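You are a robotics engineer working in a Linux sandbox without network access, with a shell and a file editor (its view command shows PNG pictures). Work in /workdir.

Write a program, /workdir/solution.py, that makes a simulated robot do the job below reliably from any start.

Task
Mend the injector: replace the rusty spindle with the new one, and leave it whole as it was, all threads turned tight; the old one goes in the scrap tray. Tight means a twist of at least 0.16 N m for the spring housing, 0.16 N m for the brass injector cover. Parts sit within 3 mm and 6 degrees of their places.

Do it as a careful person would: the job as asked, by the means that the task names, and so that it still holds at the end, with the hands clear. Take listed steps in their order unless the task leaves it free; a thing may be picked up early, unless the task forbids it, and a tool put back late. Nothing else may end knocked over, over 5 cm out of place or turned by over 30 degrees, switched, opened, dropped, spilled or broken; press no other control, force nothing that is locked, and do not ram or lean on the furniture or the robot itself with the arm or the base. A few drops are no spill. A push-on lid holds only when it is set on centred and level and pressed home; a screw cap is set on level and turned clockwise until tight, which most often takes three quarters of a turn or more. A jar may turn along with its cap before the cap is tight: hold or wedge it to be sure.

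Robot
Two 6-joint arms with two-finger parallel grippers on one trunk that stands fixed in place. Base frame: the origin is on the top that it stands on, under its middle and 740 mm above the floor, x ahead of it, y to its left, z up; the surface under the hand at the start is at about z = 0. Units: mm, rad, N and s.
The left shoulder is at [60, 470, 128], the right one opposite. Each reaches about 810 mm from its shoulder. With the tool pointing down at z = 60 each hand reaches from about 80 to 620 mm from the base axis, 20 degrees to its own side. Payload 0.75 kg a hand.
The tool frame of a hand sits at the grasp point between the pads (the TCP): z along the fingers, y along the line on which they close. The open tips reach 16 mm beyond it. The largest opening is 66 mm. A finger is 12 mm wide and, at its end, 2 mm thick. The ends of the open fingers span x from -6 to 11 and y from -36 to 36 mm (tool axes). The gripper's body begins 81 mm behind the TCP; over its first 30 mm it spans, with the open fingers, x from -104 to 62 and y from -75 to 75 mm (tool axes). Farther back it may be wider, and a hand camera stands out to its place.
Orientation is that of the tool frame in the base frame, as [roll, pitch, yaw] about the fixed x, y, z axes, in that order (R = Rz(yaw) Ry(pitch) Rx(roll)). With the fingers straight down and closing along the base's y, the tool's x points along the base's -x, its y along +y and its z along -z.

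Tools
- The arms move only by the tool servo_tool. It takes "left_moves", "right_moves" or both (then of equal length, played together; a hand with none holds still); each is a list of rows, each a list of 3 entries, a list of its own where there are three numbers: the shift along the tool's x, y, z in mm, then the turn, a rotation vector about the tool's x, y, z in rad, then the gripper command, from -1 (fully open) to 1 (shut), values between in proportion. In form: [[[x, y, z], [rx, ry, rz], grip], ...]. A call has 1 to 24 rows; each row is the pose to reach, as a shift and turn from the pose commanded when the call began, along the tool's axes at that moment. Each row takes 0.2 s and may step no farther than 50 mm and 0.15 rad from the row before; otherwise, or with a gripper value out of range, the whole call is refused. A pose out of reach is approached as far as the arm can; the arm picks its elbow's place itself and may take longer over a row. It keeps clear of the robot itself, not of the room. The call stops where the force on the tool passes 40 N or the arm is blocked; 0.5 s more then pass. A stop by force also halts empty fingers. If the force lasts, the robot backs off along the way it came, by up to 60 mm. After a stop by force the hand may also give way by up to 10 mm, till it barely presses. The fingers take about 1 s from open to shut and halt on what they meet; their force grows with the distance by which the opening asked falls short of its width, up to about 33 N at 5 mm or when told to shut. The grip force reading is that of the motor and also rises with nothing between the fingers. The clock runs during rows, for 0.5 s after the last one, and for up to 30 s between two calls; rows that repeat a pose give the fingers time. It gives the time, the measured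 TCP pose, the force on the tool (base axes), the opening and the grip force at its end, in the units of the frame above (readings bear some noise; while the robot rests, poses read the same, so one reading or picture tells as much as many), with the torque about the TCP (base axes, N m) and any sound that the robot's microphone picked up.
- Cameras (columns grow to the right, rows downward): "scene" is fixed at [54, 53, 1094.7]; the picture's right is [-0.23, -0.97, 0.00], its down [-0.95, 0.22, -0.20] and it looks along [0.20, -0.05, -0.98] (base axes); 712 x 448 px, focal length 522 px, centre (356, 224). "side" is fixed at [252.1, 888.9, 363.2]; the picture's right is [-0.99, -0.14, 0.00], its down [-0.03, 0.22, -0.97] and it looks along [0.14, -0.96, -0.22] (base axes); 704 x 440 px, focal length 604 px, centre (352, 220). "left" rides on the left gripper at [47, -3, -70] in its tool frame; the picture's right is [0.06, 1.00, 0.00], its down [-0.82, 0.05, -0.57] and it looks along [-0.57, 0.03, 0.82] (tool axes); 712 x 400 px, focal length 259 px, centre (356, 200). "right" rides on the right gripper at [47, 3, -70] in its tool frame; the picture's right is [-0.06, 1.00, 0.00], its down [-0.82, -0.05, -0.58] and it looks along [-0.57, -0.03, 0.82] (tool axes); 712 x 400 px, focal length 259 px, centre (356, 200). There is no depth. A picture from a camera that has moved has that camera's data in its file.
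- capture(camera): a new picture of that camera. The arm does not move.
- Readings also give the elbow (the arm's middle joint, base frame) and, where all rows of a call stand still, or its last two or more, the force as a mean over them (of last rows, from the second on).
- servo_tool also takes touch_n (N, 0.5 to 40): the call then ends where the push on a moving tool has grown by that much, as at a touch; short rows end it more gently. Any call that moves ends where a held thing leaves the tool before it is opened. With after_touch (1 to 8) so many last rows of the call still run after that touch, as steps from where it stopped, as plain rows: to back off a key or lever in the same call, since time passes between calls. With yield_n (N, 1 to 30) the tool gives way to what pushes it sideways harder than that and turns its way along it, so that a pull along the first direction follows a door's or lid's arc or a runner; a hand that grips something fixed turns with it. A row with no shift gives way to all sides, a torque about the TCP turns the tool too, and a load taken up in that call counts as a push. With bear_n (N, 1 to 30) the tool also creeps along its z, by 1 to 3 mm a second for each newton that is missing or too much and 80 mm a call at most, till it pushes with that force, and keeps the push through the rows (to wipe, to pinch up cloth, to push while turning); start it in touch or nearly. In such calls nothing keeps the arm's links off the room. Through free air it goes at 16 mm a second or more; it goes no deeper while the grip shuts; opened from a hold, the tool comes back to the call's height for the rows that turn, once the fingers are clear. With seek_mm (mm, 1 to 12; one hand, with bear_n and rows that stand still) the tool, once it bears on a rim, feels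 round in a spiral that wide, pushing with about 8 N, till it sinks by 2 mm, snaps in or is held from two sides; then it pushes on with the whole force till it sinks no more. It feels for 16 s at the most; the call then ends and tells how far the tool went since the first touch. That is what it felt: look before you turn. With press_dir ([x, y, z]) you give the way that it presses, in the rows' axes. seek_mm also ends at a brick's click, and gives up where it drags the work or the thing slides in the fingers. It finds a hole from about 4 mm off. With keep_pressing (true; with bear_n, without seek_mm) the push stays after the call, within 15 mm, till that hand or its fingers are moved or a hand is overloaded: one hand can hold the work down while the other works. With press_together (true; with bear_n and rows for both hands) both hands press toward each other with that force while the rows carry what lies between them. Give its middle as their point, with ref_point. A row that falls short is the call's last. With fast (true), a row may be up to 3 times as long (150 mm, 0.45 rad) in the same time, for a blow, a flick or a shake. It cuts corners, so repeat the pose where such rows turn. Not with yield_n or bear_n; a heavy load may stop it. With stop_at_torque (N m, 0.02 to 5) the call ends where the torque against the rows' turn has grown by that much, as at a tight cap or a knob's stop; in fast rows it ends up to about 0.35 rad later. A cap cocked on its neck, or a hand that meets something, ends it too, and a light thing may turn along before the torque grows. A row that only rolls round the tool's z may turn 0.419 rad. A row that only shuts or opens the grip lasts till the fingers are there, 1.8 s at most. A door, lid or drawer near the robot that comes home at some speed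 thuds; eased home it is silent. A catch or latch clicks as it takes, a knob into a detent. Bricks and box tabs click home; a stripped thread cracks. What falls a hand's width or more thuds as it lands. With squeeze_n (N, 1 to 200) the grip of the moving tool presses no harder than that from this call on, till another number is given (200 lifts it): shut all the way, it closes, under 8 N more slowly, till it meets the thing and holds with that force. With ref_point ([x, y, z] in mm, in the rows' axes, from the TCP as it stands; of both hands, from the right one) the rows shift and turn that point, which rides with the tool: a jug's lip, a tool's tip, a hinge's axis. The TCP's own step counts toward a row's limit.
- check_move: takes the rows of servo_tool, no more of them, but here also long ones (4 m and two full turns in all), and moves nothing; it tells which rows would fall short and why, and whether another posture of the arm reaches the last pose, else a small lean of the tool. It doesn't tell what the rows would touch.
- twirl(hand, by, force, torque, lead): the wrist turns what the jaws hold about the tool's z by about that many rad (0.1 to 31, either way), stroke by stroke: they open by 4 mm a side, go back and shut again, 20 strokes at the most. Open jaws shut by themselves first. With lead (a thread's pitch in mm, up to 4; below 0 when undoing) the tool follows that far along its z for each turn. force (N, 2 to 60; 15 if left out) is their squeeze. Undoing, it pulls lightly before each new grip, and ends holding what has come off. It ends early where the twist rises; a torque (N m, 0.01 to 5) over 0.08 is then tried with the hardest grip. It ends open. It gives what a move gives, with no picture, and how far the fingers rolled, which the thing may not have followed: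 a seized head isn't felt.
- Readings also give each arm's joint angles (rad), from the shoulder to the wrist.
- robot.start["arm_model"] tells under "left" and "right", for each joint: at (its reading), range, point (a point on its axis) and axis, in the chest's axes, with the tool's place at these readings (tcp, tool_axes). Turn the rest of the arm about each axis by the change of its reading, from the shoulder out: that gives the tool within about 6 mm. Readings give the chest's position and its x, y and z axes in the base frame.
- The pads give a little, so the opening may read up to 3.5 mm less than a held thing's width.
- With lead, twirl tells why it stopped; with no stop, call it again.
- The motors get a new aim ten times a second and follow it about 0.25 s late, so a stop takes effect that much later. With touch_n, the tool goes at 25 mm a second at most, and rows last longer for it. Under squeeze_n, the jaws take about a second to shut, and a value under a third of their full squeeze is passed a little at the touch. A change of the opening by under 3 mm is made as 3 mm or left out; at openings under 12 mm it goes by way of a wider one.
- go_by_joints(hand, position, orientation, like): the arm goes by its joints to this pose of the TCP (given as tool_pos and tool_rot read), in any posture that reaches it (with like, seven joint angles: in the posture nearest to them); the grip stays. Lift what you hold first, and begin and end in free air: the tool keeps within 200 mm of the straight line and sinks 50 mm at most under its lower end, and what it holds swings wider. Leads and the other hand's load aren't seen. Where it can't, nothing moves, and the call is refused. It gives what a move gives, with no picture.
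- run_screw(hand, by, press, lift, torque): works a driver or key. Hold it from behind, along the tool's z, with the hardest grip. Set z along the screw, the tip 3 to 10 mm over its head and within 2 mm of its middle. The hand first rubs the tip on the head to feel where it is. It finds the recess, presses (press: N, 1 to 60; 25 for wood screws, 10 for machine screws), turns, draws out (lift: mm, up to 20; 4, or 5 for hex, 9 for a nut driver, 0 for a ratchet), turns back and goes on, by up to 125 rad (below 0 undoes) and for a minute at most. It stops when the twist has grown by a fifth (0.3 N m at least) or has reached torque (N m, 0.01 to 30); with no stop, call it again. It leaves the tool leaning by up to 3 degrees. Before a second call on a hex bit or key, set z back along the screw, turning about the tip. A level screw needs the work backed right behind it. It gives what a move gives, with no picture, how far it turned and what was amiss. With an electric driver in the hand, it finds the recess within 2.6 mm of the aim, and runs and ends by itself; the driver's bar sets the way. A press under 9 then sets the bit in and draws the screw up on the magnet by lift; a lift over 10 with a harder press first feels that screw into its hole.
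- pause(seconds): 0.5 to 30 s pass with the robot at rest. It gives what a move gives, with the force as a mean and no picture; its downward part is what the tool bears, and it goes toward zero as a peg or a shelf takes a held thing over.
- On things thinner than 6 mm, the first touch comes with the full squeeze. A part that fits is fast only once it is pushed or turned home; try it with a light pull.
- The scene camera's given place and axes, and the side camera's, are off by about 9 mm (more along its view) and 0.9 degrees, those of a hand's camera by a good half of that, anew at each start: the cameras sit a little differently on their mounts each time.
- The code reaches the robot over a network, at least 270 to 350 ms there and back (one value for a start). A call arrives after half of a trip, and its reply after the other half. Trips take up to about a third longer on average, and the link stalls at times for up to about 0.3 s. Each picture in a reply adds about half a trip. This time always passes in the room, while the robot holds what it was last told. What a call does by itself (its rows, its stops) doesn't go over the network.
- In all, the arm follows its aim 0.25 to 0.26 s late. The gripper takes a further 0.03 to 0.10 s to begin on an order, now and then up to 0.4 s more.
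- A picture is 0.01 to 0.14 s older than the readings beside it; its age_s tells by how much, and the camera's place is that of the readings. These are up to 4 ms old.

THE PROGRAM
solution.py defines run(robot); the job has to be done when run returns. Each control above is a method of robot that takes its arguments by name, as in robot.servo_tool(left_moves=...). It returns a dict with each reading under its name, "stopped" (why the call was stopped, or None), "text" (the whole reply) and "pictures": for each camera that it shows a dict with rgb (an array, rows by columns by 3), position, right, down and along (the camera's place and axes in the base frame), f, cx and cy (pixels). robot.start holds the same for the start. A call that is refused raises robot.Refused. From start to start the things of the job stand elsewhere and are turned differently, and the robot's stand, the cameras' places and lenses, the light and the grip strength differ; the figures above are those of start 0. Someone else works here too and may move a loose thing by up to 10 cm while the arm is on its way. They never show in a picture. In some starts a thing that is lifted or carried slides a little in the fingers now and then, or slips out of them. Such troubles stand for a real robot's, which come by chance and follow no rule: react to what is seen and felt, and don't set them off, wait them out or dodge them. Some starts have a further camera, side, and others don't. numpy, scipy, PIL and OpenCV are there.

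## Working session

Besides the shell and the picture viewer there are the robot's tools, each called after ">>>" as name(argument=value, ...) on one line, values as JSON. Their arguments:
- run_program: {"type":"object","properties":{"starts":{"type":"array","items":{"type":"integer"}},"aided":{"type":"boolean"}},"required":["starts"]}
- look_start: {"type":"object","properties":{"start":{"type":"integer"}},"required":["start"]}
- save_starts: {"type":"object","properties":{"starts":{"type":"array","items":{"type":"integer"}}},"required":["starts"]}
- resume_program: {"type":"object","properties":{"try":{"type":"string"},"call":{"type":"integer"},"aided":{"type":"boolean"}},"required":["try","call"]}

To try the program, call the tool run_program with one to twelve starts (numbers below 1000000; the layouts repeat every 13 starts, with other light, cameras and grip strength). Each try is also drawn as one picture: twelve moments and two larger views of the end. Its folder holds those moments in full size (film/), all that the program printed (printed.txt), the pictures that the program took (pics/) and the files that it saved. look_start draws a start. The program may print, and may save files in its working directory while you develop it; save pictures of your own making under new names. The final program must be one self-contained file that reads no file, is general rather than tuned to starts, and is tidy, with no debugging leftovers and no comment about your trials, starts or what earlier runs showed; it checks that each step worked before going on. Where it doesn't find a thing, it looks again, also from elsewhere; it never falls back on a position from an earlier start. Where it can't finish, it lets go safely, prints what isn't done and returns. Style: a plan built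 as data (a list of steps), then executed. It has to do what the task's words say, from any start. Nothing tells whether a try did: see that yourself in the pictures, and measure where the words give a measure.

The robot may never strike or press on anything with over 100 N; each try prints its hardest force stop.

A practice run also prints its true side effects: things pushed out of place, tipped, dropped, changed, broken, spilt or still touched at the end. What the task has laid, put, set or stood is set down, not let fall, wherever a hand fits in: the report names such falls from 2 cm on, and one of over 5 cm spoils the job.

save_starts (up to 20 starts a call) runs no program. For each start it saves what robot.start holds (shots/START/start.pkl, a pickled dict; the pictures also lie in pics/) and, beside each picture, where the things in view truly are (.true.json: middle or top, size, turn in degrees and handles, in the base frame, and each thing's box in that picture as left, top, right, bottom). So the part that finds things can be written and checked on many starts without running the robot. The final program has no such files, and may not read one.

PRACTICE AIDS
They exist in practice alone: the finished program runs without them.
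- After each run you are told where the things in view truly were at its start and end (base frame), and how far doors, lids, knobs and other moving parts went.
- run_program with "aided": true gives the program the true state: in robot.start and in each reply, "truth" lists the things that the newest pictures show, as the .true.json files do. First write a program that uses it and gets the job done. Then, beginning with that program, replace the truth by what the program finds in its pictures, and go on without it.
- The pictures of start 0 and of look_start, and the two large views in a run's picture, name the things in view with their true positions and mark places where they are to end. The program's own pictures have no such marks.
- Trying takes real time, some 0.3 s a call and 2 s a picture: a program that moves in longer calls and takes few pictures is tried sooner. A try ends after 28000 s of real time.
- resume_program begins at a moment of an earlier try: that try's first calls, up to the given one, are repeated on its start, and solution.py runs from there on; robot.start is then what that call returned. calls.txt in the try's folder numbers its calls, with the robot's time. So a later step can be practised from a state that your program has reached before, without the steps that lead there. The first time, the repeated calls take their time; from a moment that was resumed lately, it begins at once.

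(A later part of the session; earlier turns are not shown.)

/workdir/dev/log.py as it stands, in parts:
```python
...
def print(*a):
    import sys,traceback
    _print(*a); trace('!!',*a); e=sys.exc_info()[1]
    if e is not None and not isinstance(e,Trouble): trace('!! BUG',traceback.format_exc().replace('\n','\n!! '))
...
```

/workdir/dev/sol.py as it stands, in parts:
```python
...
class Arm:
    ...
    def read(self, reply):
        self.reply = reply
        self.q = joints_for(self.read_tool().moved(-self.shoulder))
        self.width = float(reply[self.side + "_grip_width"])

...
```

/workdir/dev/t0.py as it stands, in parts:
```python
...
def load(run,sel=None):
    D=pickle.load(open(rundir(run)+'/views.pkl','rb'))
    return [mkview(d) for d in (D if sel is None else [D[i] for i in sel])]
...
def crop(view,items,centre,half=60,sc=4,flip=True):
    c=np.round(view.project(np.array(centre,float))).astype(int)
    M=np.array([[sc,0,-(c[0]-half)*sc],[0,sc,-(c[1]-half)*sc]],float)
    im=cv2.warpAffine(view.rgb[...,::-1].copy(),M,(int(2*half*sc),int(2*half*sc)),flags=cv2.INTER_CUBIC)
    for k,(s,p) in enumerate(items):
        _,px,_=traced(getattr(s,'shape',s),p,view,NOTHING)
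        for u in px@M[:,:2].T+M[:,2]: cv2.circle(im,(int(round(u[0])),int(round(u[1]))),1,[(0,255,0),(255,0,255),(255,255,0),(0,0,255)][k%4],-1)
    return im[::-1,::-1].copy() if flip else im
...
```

```bash
cd /workdir; md5sum solution.py dev/final_v9.py; cp dev/final_v9.py solution.py; md5sum solution.py; wc solution.py; python3 -m py_compile solution.py && echo ok; grep -n -i -E "open\(|pickle|truth|imwrite|\.save\(|trial|start [0-9]" solution.py | head -20; grep -a -h snug runs/049_*/log.txt | head -40
```

```text
4fdaedaccc54d9c4490d9dda589ea5d8  solution.py
20fa1621a8e6598cd828dc88b328a3f8  dev/final_v9.py
20fa1621a8e6598cd828dc88b328a3f8  solution.py
 1973 11302 94335 solution.py
ok
snug -1.52 0.04 0.14
snug -1.50 0.05 0.28
snug -1.47 0.05 0.29
snug -1.45 0.05 0.30
snug -1.43 0.05 0.29
snug -1.41 0.06 0.29
snug -1.38 0.05 0.28
snug -1.35 0.05 0.23
snug -1.33 0.06 0.39
snug -1.53 0.05 0.18
snug -1.51 0.06 0.28
snug -1.48 0.06 0.34
snug -1.52 0.04 0.15
snug -1.50 0.05 0.16
snug -1.47 0.05 0.24
snug -1.45 0.05 0.21
snug -1.42 0.05 0.22
snug -1.40 0.05 0.23
snug -1.37 0.05 0.26
snug -1.35 0.05 0.26
snug -1.33 0.05 0.29
snug -1.30 0.05 0.25
snug -1.27 0.05 0.26
snug -1.26 0.06 0.37
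snug -1.52 0.04 0.22
snug -1.50 0.05 0.24
snug -1.48 0.05 0.25
snug -1.45 0.05 0.32
snug -1.43 0.05 0.26
snug -1.40 0.05 0.30
snug -1.38 0.06 0.25
snug -1.36 0.06 0.33
snug -1.33 0.06 0.24
snug -1.29 0.04 0.14
snug -1.27 0.05 0.15
snug -1.25 0.05 0.24
snug -1.23 0.05 0.32
snug -1.21 0.06 0.38
snug -1.52 0.04 0.16
snug -1.50 0.05 0.21
```

>>> run_program(starts=[3001,3002,3003,3004,3005,3006], aided=false)

```text
start 3001: the program ran to its end; ended at 1390 s after 647 calls; force stops 0; side effects: none; picture: runs/050_start3001/film.png
truly, at the start (base frame, mm): new spindle middle [242.0, 69.0, 10.0], turned 172.0 degrees; brass injector cover middle [240.0, 200.0, 114.0], turned -90.0 degrees; scrap tray top [330.0, -20.0, 4.0], turned -90.0 degrees; leaflet middle [465.0, 301.0, 133.0], turned -83.0 degrees; wax tin middle [627.0, -411.0, 23.0], turned -83.0 degrees
truly, at the end (base frame, mm): new spindle middle [240.0, 200.0, 102.0], turned 26.0 degrees; brass injector cover middle [240.0, 200.0, 114.0], turned -60.0 degrees; rusty spindle middle [335.0, -17.0, 14.0], turned 179.0 degrees; scrap tray top [330.0, -20.0, 4.0], turned -90.0 degrees; leaflet middle [465.0, 301.0, 133.0], turned -83.0 degrees; wax tin middle [627.0, -411.0, 23.0], turned -83.0 degrees
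The injector is mended.

start 3002: the program ran to its end; ended at 1616 s after 747 calls; force stops 0; side effects: none; picture: runs/050_start3002/film.png
truly, at the start (base frame, mm): new spindle middle [146.0, 56.0, 10.0], turned -104.0 degrees; brass injector cover middle [340.0, 200.0, 114.0], turned -90.0 degrees; scrap tray top [430.0, -20.0, 4.0], turned -90.0 degrees; spindle block middle [244.0, 43.0, 15.0], turned -102.0 degrees; leaflet middle [633.0, 289.0, 133.0], turned -74.0 degrees
truly, at the end (base frame, mm): new spindle middle [340.0, 200.0, 102.0], turned -57.0 degrees; brass injector cover middle [340.0, 200.0, 114.0], turned -65.0 degrees; rusty spindle middle [432.0, -13.0, 14.0], turned -22.0 degrees; scrap tray top [430.0, -20.0, 4.0], turned -90.0 degrees; steel wear strip middle [163.0, 680.0, 6.0], turned -102.0 degrees
Trouble in the step 'fit the new spindle': the left arm was stopped: stopped in row 9 (left hand): the held thing left the tool; the commanded pose is now the measured one
Trouble in the step 'fit the new spindle': the left arm was stopped: stopped in row 16 (left hand): the held thing left the tool; the commanded pose is now the measured one
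The injector is mended.

start 3003: the program ran to its end; ended at 1325 s after 626 calls; force stops 0; side effects: none; picture: runs/050_start3003/film.png
truly, at the start (base frame, mm): new spindle middle [286.0, 129.0, 38.0], turned 158.0 degrees; brass injector cover middle [340.0, 200.0, 114.0], turned -90.0 degrees; scrap tray top [430.0, -20.0, 4.0], turned -90.0 degrees; steel wear strip middle [163.0, 680.0, 6.0], turned -102.0 degrees; leaflet middle [664.0, 179.0, 133.0], turned -107.0 degrees
truly, at the end (base frame, mm): new spindle middle [340.0, 200.0, 102.0], turned 98.0 degrees; brass injector cover middle [340.0, 200.0, 114.0], turned -63.0 degrees; rusty spindle middle [436.0, -15.0, 14.0], turned -28.0 degrees; scrap tray top [430.0, -20.0, 4.0], turned -90.0 degrees; steel wear strip middle [163.0, 680.0, 6.0], turned -102.0 degrees
The injector is mended.

start 3004: the program ran to its end; ended at 1290 s after 620 calls; force stops 0; side effects: none; picture: runs/050_start3004/film.png
truly, at the start (base frame, mm): new spindle middle [268.0, 126.0, 38.0], turned -62.0 degrees; brass injector cover middle [240.0, 200.0, 114.0], turned -90.0 degrees; scrap tray top [330.0, -20.0, 4.0], turned -90.0 degrees; leaflet middle [450.0, 304.0, 133.0], turned -76.0 degrees; wax tin middle [627.0, -411.0, 23.0], turned -83.0 degrees
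truly, at the end (base frame, mm): new spindle middle [240.0, 200.0, 102.0], turned -48.0 degrees; brass injector cover middle [240.0, 200.0, 114.0], turned -60.0 degrees; rusty spindle middle [332.0, -19.0, 14.0], turned -50.0 degrees; scrap tray top [330.0, -20.0, 4.0], turned -90.0 degrees; leaflet middle [450.0, 304.0, 133.0], turned -76.0 degrees
The injector is mended.

start 3005: the program ran to its end; ended at 1299 s after 612 calls; force stops 0; side effects: none; picture: runs/050_start3005/film.png
truly, at the start (base frame, mm): new spindle middle [109.0, 123.0, 38.0], turned 124.0 degrees; brass injector cover middle [140.0, 200.0, 114.0], turned -90.0 degrees; scrap tray top [230.0, -20.0, 4.0], turned -90.0 degrees; leaflet middle [436.0, 284.0, 133.0], turned -82.0 degrees; wax tin middle [527.0, -411.0, 23.0], turned -83.0 degrees; carton middle [540.0, -290.0, 45.0], turned -90.0 degrees
truly, at the end (base frame, mm): new spindle middle [140.0, 200.0, 102.0], turned 139.0 degrees; brass injector cover middle [140.0, 200.0, 114.0], turned -59.0 degrees; rusty spindle middle [234.0, -13.0, 14.0], turned -68.0 degrees; scrap tray top [230.0, -20.0, 4.0], turned -90.0 degrees; wax tin middle [527.0, -411.0, 23.0], turned -83.0 degrees; leaflet middle [436.0, 284.0, 133.0], turned -82.0 degrees; carton middle [540.0, -290.0, 45.0], turned -90.0 degrees
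The injector is mended.

start 3006: the program ran to its end; ended at 1287 s after 647 calls; force stops 0; side effects: none; picture: runs/050_start3006/film.png
truly, at the start (base frame, mm): new spindle middle [156.0, 72.0, 38.0], turned 33.0 degrees; brass injector cover middle [140.0, 150.0, 114.0], turned -90.0 degrees; scrap tray top [230.0, -70.0, 4.0], turned -90.0 degrees; leaflet middle [386.0, 277.0, 133.0], turned -105.0 degrees; wax tin middle [527.0, -461.0, 23.0], turned -83.0 degrees; carton middle [540.0, -340.0, 45.0], turned -90.0 degrees; carton middle [526.0, 680.0, 23.0], turned -85.0 degrees
truly, at the end (base frame, mm): new spindle middle [140.0, 150.0, 102.0], turned 21.0 degrees; brass injector cover middle [140.0, 150.0, 114.0], turned -111.0 degrees; rusty spindle middle [230.0, -64.0, 14.0], turned 171.0 degrees; scrap tray top [230.0, -70.0, 4.0], turned -90.0 degrees; leaflet middle [386.0, 277.0, 133.0], turned -105.0 degrees; wax tin middle [527.0, -461.0, 23.0], turned -83.0 degrees; carton middle [540.0, -340.0, 45.0], turned -90.0 degrees
Trouble in the step 'fit the spring': the blue pressure spring did not slide on
The injector is mended.
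```

View /workdir/runs/050_start3002/film.png

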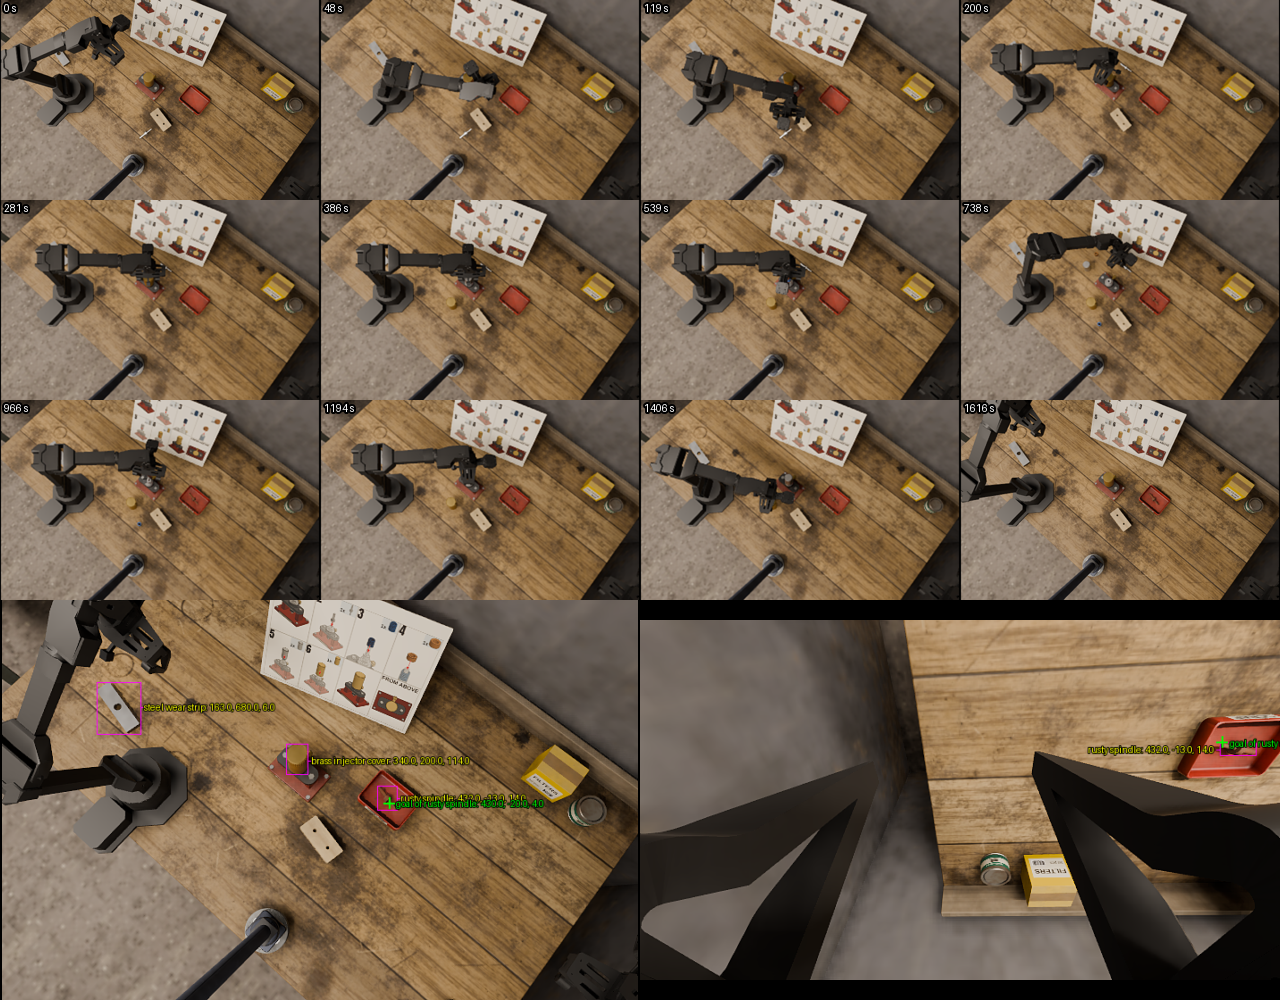

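View /workdir/runs/050_start3006/film.png

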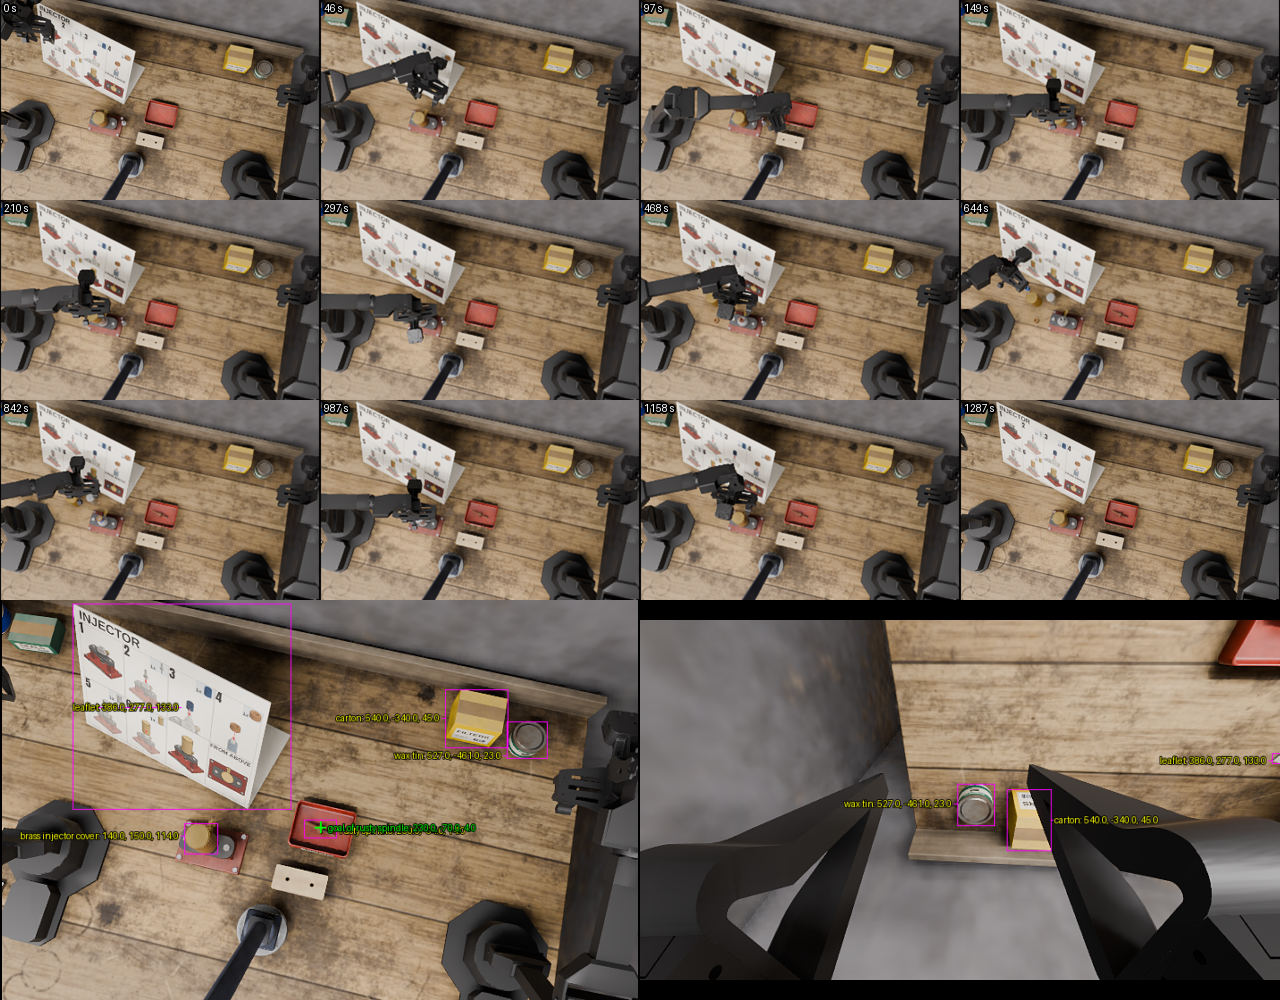

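```bash
cd /workdir; ls runs/050_start3006 runs/050_start3006/film; ls runs/050_start3006/pics | wc -l; grep -n "did not slide on" -B45 -A12 solution.py | sed -n 1,120p; grep -n -i "left the tool" runs/050_start3002/calls.txt | cut -c1-250
```

```text
runs/050_start3006:
calls.txt
film
film.png
pics
printed.txt
solution.py

runs/050_start3006/film:
00_0s.png
01_46s.png
02_97s.png
03_149s.png
04_210s.png
05_297s.png
06_468s.png
07_644s.png
08_842s.png
09_987s.png
10_1158s.png
11_1287s.png
326
1846-    def scrap(self, part):
1847-        """Lay a part in the scrap tray."""
1848-        self.find(TRAY)
1849-        self.find(part)
1850-        if self.part or not self.in_tray(part):
1851-            self.fetch(part, self.tray_poses(part), self.arms)
1852-            self.inspect(TRAY)
1853-            self.set_down(self.tray_poses(part), TRAY)
1854-            self.lose(part)
1855-            if not self.search(part, self.inspect(TRAY), self.last_seen[part], 150) or not self.in_tray(part):
1856-                raise Trouble(f"the {part.name} is not in the tray")
1857-
1858-    def fit(self, part):
1859-        """Slide a part onto the injector's axis till it rests on its seat."""
1860-        seat = self.seat(part)
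1861-        self.find(part)
1862-        if self.part or length(self.poses[part].p - seat.p) > SEATED:
1863-            self.fetch(part, spins(seat), self.arms[:1])
1864-            self.slide_on(part, self.carry(spins(seat)))
1865-        self.inspect(part)
1866-        if length(self.poses[part].p - seat.p) > SEATED:
1867-            raise Trouble(f"the {part.name} does not sit on its seat")
1868-
1869-    def slide_on(self, part, seat):
1870-        arm, rest = self.arm, seat.p[2]
1871-
1872-        def at(height):
1873-            return self.tool_for(seat.moved((height - rest) * EZ))
1874-
1875-        arm.glide(at(part.mouth + 7), 6)
1876-        self.measure()
1877-        arm.settle(at(part.mouth + 3), self.grip.hold.p)
1878-        if length((arm.tool.outer(self.grip.hold.p) - seat.p)[:2]) > 2.5:
1879-            raise Trouble(f"the {part.name} cannot be lined up with its seat")
1880-        for height in np.arange(rest + 7, part.mouth - 3, 10)[::-1]:
1881-            arm.glide(at(height), 2, free=False)
1882-            if arm.tool.p[2] > at(height).p[2] + 8:
1883-                break
1884-            play = 0.6 if part.threaded and height < rest + 8 else 1.4
1885-            arm.settle(at(height), self.grip.hold.p, across=play, along=4.0, lean=0.03, tries=3)
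1886-        else:
1887-            arm.lower(at(rest), 2)
1888-        self.measure()
1889-        pose = self.poses[part]
1890-        if pose.p[2] > min(rest + 8, part.mouth - 4) or length(part.middle(pose) - part.middle(seat)) > 9:
1891:            raise Trouble(f"the {part.name} did not slide on")
1892-        self.let_go()
1893-        self.poses[part] = seat
1894-        self.rise()
1895-
1896-    # -- getting clear
1897-
1898-    def get_clear(self):
1899-        """After a trouble: free the fingers unless they carry a part, lift the hand, and shun what it was after."""
1900-        if self.aim:
1901-            self.arm.shunned.append(self.aim)
1902-            self.aim = None
1903-        self.arm.grip(self.arm.opening)
```

```bash
cd /workdir; python3 - <<'E'
from PIL import Image
import glob
ims=[]
for s in (3001,3003,3004,3005):
    im=Image.open(f'runs/050_start{s}/film.png').convert('RGB').crop((0,600,640,1000))
    ims.append(im)
W=Image.new('RGB',(1280,800))
for i,im in enumerate(ims): W.paste(im,((i%2)*640,(i//2)*400))
W.save('dev/ends_050.png')
E
head -c 900 runs/050_start3006/calls.txt; echo; ls runs/050_start3006/pics | sed -n '1,8p'; awk '{print}' runs/050_start3006/calls.txt | grep -n -E " (6[4-9][0-9]|7[0-9][0-9]|8[0-3][0-9])\.[0-9]+ ?s" | cut -c1-140 | grep -i capture | head -50
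```

```text
1 1.1 s servo_tool
2 3.0 s servo_tool
3 3.3 s capture
4 5.7 s servo_tool
5 6.0 s capture
6 8.8 s servo_tool
7 9.1 s capture
8 12.4 s servo_tool
9 12.8 s capture
10 15.6 s servo_tool
11 15.9 s capture
12 20.2 s servo_tool
13 20.5 s capture
14 22.9 s servo_tool
15 23.2 s capture
16 26.6 s servo_tool
17 26.9 s capture
18 30.1 s servo_tool
19 30.4 s capture
20 34.2 s servo_tool
21 34.6 s capture
22 36.9 s servo_tool
23 37.3 s capture
24 46.0 s servo_tool
25 46.3 s capture
26 50.7 s servo_tool
27 51.0 s capture
28 54.0 s servo_tool
29 54.3 s capture
30 57.2 s servo_tool
31 57.5 s capture
32 59.9 s servo_tool
33 60.2 s capture
34 63.5 s servo_tool
35 63.8 s capture
36 66.8 s servo_tool
37 67.2 s capture
38 71.1 s servo_tool
39 74.5 s servo_tool
40 74.8 s capture
41 79.7 s servo_tool
42 80.0 s capture
43 83.6 s servo_tool
44 83.9 s capture
45 97.4 s servo_tool
46 97.7 s capture
47 98.9 s servo_
000_left.json
000_left.png
000_right.json
000_right.png
000_scene.json
000_scene.png
000_side.json
000_side.png
319:319 644.6 s capture
322:322 652.2 s capture
326:326 662.4 s capture
329:329 666.0 s capture
331:331 668.0 s capture
333:333 672.5 s capture
335:335 677.0 s capture
337:337 678.8 s capture
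346:346 690.4 s capture
350:350 698.7 s capture
352:352 701.1 s capture
366:366 722.3 s capture
372:372 731.7 s capture
374:374 736.1 s capture
376:376 741.6 s capture
378:378 747.6 s capture
381:381 755.2 s capture
383:383 760.7 s capture
388:388 775.6 s capture
390:390 777.3 s capture
394:394 781.9 s capture
396:396 786.4 s capture
398:398 790.0 s capture
400:400 791.8 s capture
407:407 801.3 s capture
413:413 810.4 s capture
415:415 816.0 s capture
417:417 820.3 s capture
419:419 824.0 s capture
421:421 829.5 s capture
424:424 837.1 s capture
```

View /workdir/dev/ends_050.png

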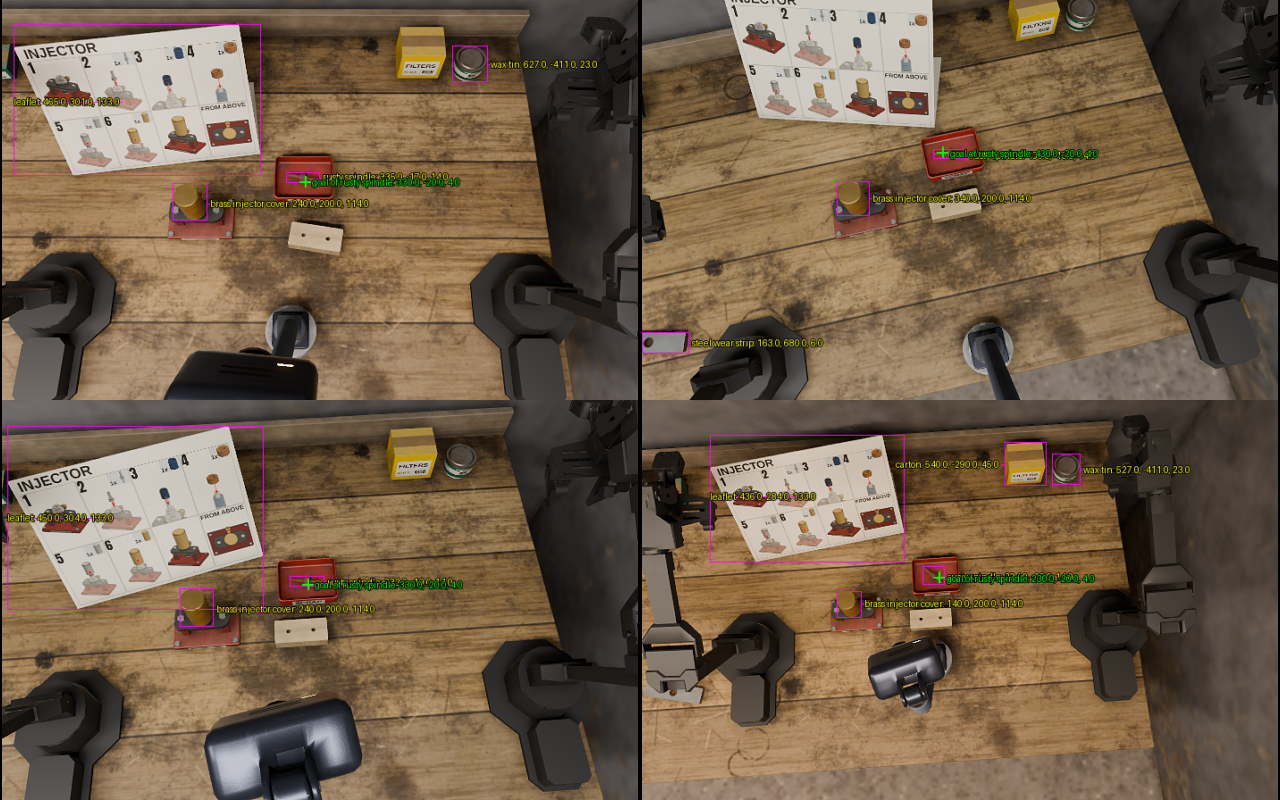

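```bash
cd /workdir; ls runs/050_start3006/pics | sed -n '9,20p'; ls runs/050_start3006/pics | tail -6; ls runs/050_start3002/pics | wc -l; python3 - <<'E'
from PIL import Image, ImageDraw
import glob,os,json
for s in (3006,3002):
    fs=sorted(glob.glob(f'runs/050_start{s}/pics/*_left.png'))
    print(s,len(fs),[os.path.basename(f)[:3] for f in fs][:200])
print(open(sorted(glob.glob('runs/050_start3006/pics/*_left.json'))[20]).read()[:600])
E
```

```text
003_left.json
003_left.png
006_left.json
006_left.png
008_left.json
008_left.png
011_left.json
011_left.png
013_left.json
013_left.png
016_left.json
016_left.png
697_left.json
697_left.png
699_left.json
699_left.png
701_left.json
701_left.png
394
3006 160 ['000', '003', '006', '008', '011', '013', '016', '018', '021', '023', '026', '028', '031', '033', '036', '039', '041', '044', '046', '050', '053', '055', '058', '061', '068', '070', '073', '075', '080', '082', '120', '123', '125', '133', '137', '139', '141', '146', '148', '184', '186', '189', '196', '200', '202', '204', '208', '210', '216', '218', '220', '228', '231', '233', '235', '240', '245', '251', '253', '257', '264', '268', '270', '272', '276', '282', '284', '286', '289', '291', '293', '296', '297', '307', '309', '314', '316', '318', '320', '325', '329', '332', '334', '336', '338', '348', '354', '356', '358', '360', '363', '366', '370', '373', '375', '377', '379', '382', '391', '395', '397', '412', '418', '420', '422', '424', '428', '430', '435', '437', '441', '443', '445', '447', '455', '461', '463', '465', '467', '469', '472', '478', '480', '485', '487', '490', '492', '505', '511', '513', '515', '517', '519', '521', '525', '531', '581', '584', '586', '588', '590', '593', '598', '600', '605', '607', '611', '613', '626', '632', '634', '636', '638', '640', '643',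 '647', '652', '697', '699', '701']
3002 194 ['000', '003', '006', '008', '011', '013', '016', '018', '021', '023', '026', '028', '031', '033', '036', '038', '041', '043', '046', '050', '052', '055', '058', '061', '064', '069', '077', '081', '084', '086', '096', '099', '103', '105', '108', '111', '114', '118', '120', '154', '157', '160', '168', '172', '176', '178', '183', '188', '222', '225', '227', '234', '238', '240', '243', '249', '254', '257', '259', '261', '269', '272', '275', '278', '282', '287', '292', '294', '297', '305', '309', '313', '315', '319', '326', '333', '335', '337', '339', '342', '344', '345', '357', '359', '361', '365', '368', '370', '375', '379', '383', '391', '393', '395', '397', '399', '403', '405', '408', '410', '413', '415', '420', '423', '425', '432', '434', '436', '438', '440', '443', '445', '448', '450', '453', '455', '459', '463', '465', '467', '470', '472', '477', '484', '488', '490', '492', '495', '497', '501', '504', '512', '515', '518', '520', '528', '534', '537', '539', '542', '545', '547', '551', '554', '556', '558', '560', '562', '571', '579', '582', '584', '586', '588', '591', '596', '598', '600', '602', '605', '607', '618', '624', '626', '629', '631', '634', '636', '641', '643', '690', '693', '695', '697', '700', '702', '707', '712', '717', '719', '721', '723', '732', '738', '740', '743', '745', '749', '751', '755', '757', '798', '801', '803']
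{"position": [141.9, 156.4, 191.7], "right": [0.5138, -0.8579, -0.0052], "down": [-0.5004, -0.3046, 0.8105], "along": [-0.6969, -0.4138, -0.5858], "f": 259.3, "cx": 356.0, "cy": 200.0, "age_s": 0.037}
```

```bash
cd /workdir; python3 - <<'E'
from PIL import Image, ImageDraw
def sheet(s,ids,out):
    W=Image.new('RGB',(4*356,((len(ids)+3)//4)*240))
    for i,k in enumerate(ids):
        im=Image.open(f'runs/050_start{s}/pics/{k:03d}_left.png').convert('RGB').crop((178,60,534,300))
        ImageDraw.Draw(im).text((4,4),str(k),fill=(0,255,0))
        W.paste(im,((i%4)*356,(i//4)*240))
    W.save(out)
sheet(3006,[375,379,382,391,395,397,412,418,422,424,447,455,463,467,490,492],'dev/s3006.png')
sheet(3002,[391,395,399,403,405,408,413,415,420,423,425,432,436,438,443,448,453,459,465,470,477,484,490,495,501,504,520,537,545,586,588,591],'dev/s3002.png')
E
```

```text
(no output)
```

View /workdir/dev/s3006.png

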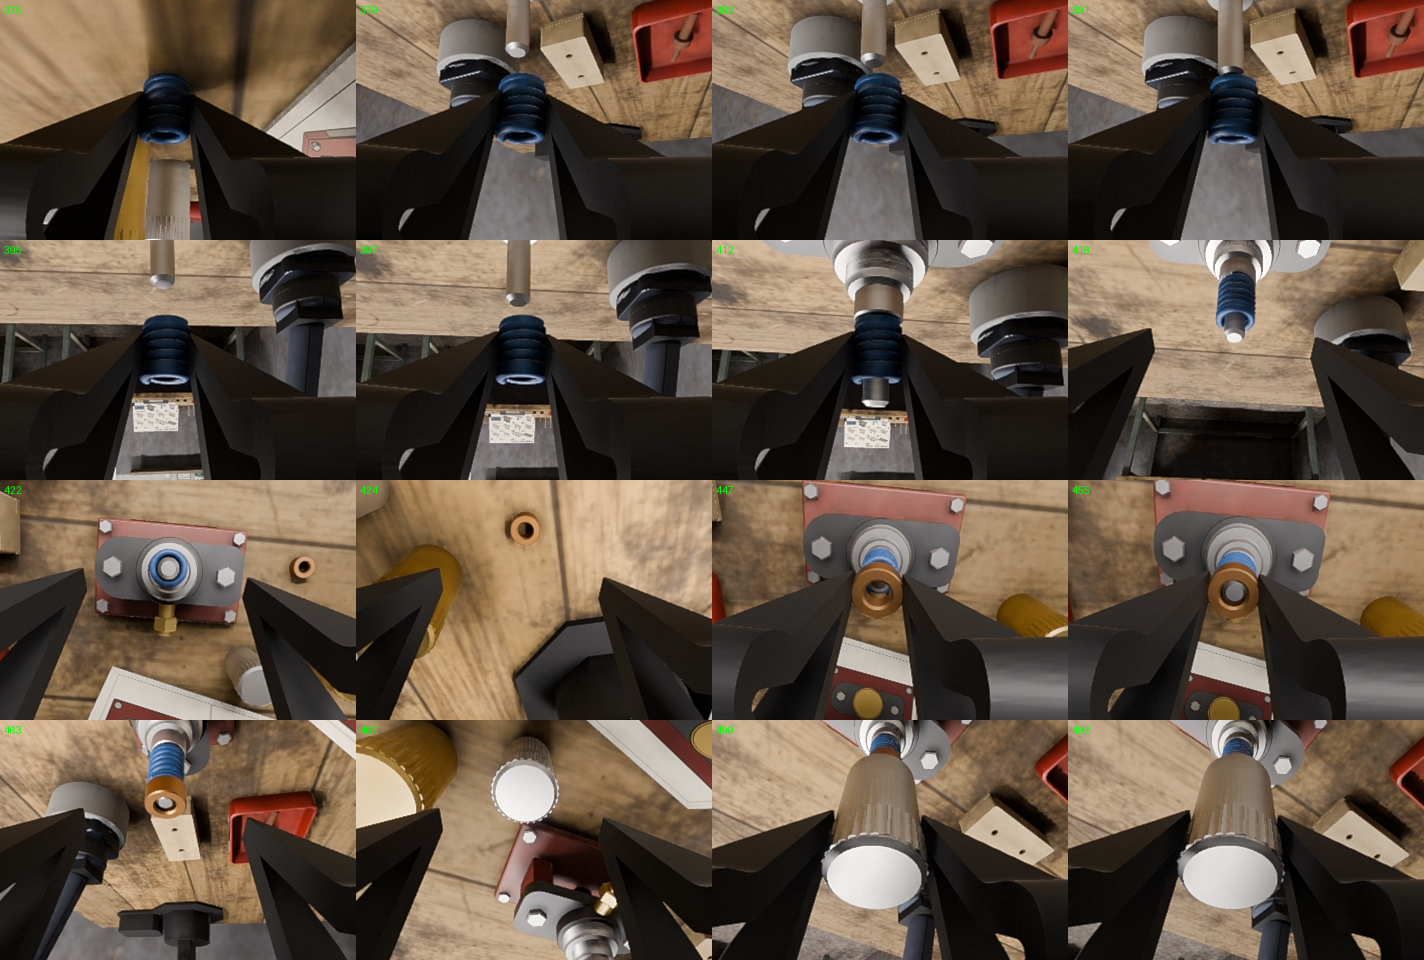

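View /workdir/dev/s3002.png

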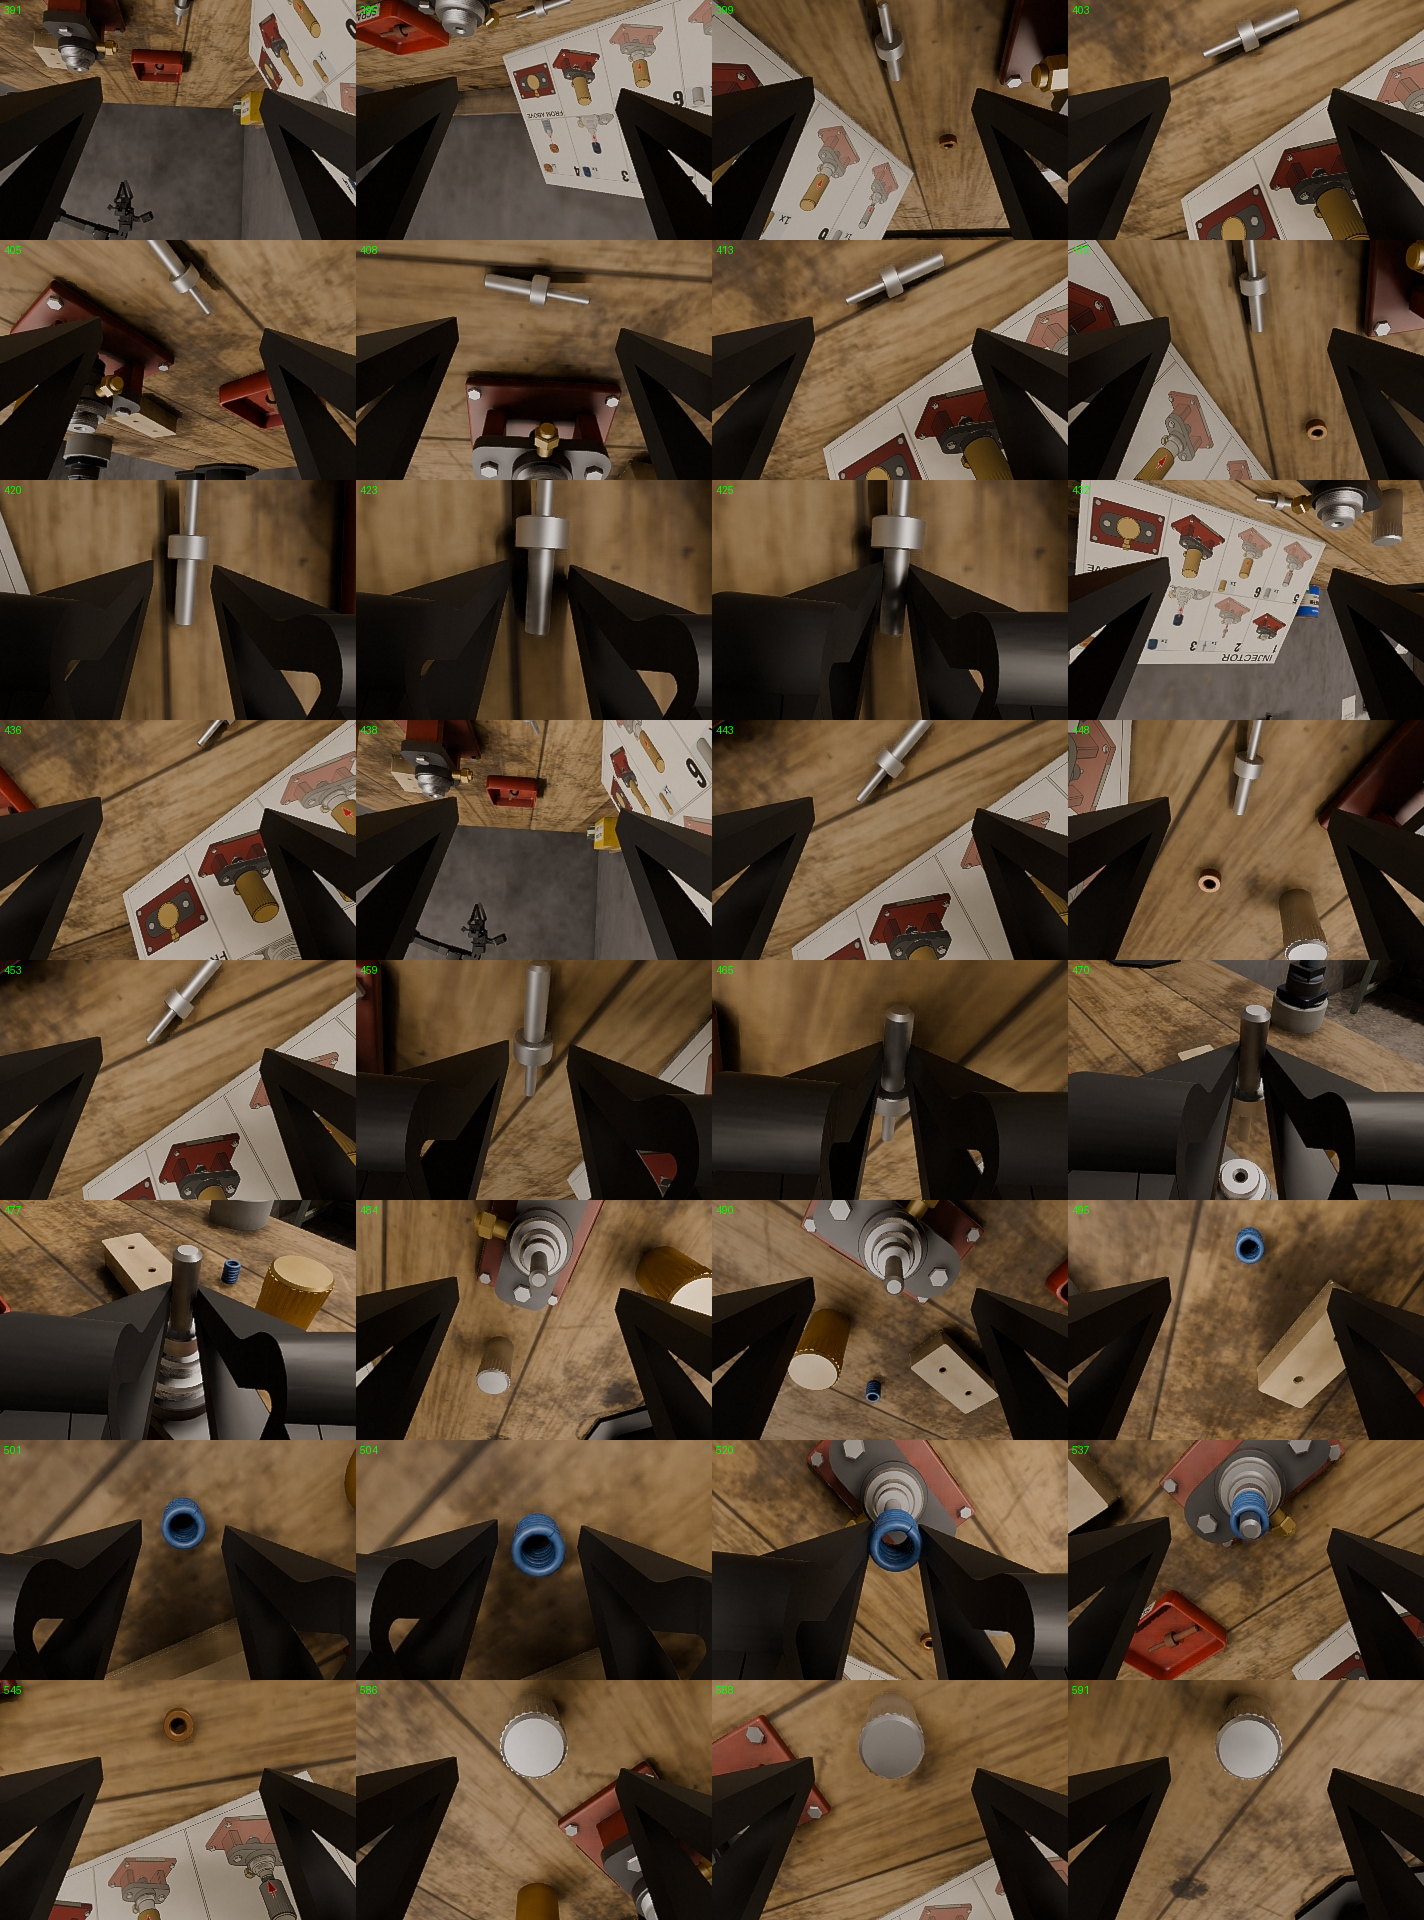

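```bash
cd /workdir; python3 - <<'E'
from PIL import Image, ImageDraw
import json
s=3002
ids=[357,359,361,365,368,370,375,379,383,391,393,423,425,432,434]
W=Image.new('RGB',(3*534,5*300))
for i,k in enumerate(ids):
    im=Image.open(f'runs/050_start{s}/pics/{k:03d}_left.png').convert('RGB').resize((534,300))
    ImageDraw.Draw(im).text((4,4),str(k),fill=(0,255,0))
    W.paste(im,((i%3)*534,(i//3)*300))
    j=json.load(open(f'runs/050_start{s}/pics/{k:03d}_left.json'))
    print(k,j['position'],j['along'])
W.save('dev/s3002b.png')
E
sed -n 335,405p runs/050_start3002/calls.txt | tr '\n' ';'; grep -n "def fetch" -A48 solution.py; grep -n "squeeze" solution.py | head -20
```

```text
357 [442.3, 5.3, 209.5] [0.0235, 0.1806, -0.9833]
359 [319.3, -28.3, 159.8] [0.8817, 0.062, -0.4679]
361 [371.6, 74.4, 146.2] [0.4662, -0.7139, -0.5225]
365 [521.0, 203.0, 195.0] [-0.5639, -0.0362, -0.825]
368 [431.6, 220.3, 186.7] [0.5197, -0.2325, -0.8221]
370 [464.2, 153.0, 182.9] [0.1028, 0.5912, -0.8]
375 [469.0, 285.8, 89.0] [0.0155, -0.812, -0.5835]
379 [470.8, 285.0, 67.6] [0.0125, -0.8148, -0.5797]
383 [469.7, 285.4, 67.9] [0.0004, -0.8103, -0.586]
391 [458.5, 511.6, 185.7] [0.0291, -0.998, -0.0566]
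393 [422.9, 225.6, 261.1] [0.5252, -0.2253, -0.8206]
423 [470.7, 226.1, 98.1] [-0.0367, 0.126, -0.9914]
425 [469.9, 226.1, 97.9] [-0.0433, 0.1237, -0.9914]
432 [251.6, -11.7, 193.4] [0.6683, 0.7436, -0.0216]
434 [193.1, 365.1, 184.9] [0.887, -0.4593, -0.0471]
335 733.1 s servo_tool;336 733.4 s capture;337 734.8 s servo_tool;338 736.0 s servo_tool;339 737.7 s servo_tool;340 738.0 s capture;341 741.3 s servo_tool;342 742.5 s servo_tool;343 743.9 s servo_tool;344 746.7 s servo_tool;345 749.4 s servo_tool;346 752.1 s servo_tool;347 752.4 s capture;348 756.9 s servo_tool;349 757.2 s capture;350 760.6 s servo_tool;351 760.9 s capture;352 765.2 s servo_tool;353 765.5 s capture;354 772.0 s servo_tool;355 772.3 s capture;356 773.7 s servo_tool;357 778.9 s servo_tool;358 779.2 s capture;359 784.7 s servo_tool;360 785.0 s capture;361 786.1 s servo_tool;362 789.2 s servo_tool;363 789.5 s capture;364 800.4 s servo_tool;365 800.7 s capture;366 804.5 s servo_tool;367 807.9 s servo_tool;368 808.2 s capture;369 813.3 s servo_tool;370 813.6 s capture;371 817.7 s servo_tool;372 819.5 s servo_tool;373 822.5 s servo_tool;374 822.8 s capture;375 824.3 s servo_tool;376 826.1 s servo_tool;377 826.4 s capture;378 828.0 s servo_tool;379 828.3 s capture;380 833.0 s servo_tool;381 834.2 s servo_tool;382 835.6 s servo_tool;383 837.5 s servo_tool;384 838.6 s servo_tool;385 843.4 s servo_tool;386 843.7 s capture;387 848.2 s servo_tool;388 848.5 s capture;389 851.9 s servo_tool;390 852.3 s capture;391 856.7 s servo_tool;392 857.0 s capture;393 865.0 s servo_tool;394 865.3 s capture;395 871.2 s servo_tool;396 871.5 s capture;397 877.5 s servo_tool;398 877.7 s capture;399 878.9 s servo_tool;400 881.6 s servo_tool;401 881.9 s capture;402 890.9 s servo_tool;403 891.2 s capture;404 895.0 s servo_tool;405 898.5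 s servo_tool;1651:    def fetch(self, part, goals, arms):
1652-        """Have a part in the hand of one of the arms, held so that it can go to one of the goal poses."""
1653-        if self.part and self.arm in arms and self.placing(goals).cost(self.grip) < np.inf:
1654-            return
1655-        for arm in arms:
1656-            end = Station(arm, self.solids(part), goals, FELT)
1657-            if any(end.cost(grip) < np.inf for grip in part.grips):
1658-                self.bring_near(part, goals, arm)
1659-                self.use(arm)
1660-                return self.take(part, goals)
1661-        raise Trouble(f"no hand can bring the {part.name} to its place")
1662-
1663-
1664-# ---------------------------------------------------------------- the steps of the job
1665-
1666-SEATED = 2.5  # a part this near its seat sits on it
1667-STROKE = 1.5  # the wrist turns this far either way
1668-# Twists beyond the friction of the wrist, in N m: where the strokes end, what is aimed at, and what will do.
1669-STOP_TWIST, FULL_TWIST, LEAST_TWIST = 0.2, 0.33, 0.2
1670-
1671-
1672-class Job(Bench):
1673-    """Each step can be begun again from wherever a trouble has left it."""
1674-
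1675-    def find_injector(self):
1676-        for arm in self.arms:
1677-            self.use(arm)
1678-            views, centre = self.survey_views, np.array([300, 0.25 * arm.shoulder[1]])
1679-            for thing in (LEAFLET, TRAY):
1680-                self.search(thing, views, centre, 550)
1681-            solids = self.solids(STAND, COVER)
1682-            guesses = tinted_poses(COVER, [standing(0, 0, COVER.seat)], views, solids, centre, 550, 12)
1683-            guesses += [standing(*pose.p[:2], COVER.seat)
1684-                        for pose in tinted_poses(STAND, STAND.rests, views, solids, centre, 550, 3)]
1685-            merit, cover = best_of(COVER, guesses, views, solids)
1686-            if merit > LIKELY:
1687-                self.poses[COVER] = cover
1688-                guesses = [rest.moved(cover.p * [1, 1, 0]) for rest in STAND.rests]
1689-                merit, stand = best_of(STAND, guesses, views, self.solids(STAND))
1690-                if merit > LIKELY:
1691-                    self.poses[STAND] = stand
1692-                    self.search(BLOCK, views, centre, 550)
1693-                    return
1694-        for arm in self.arms:
1695-            arm.wood = None
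1696-        self.survey_views = []
1697-        raise Trouble("the injector is nowhere to be seen")
1698-
1699-    def survey(self):
```

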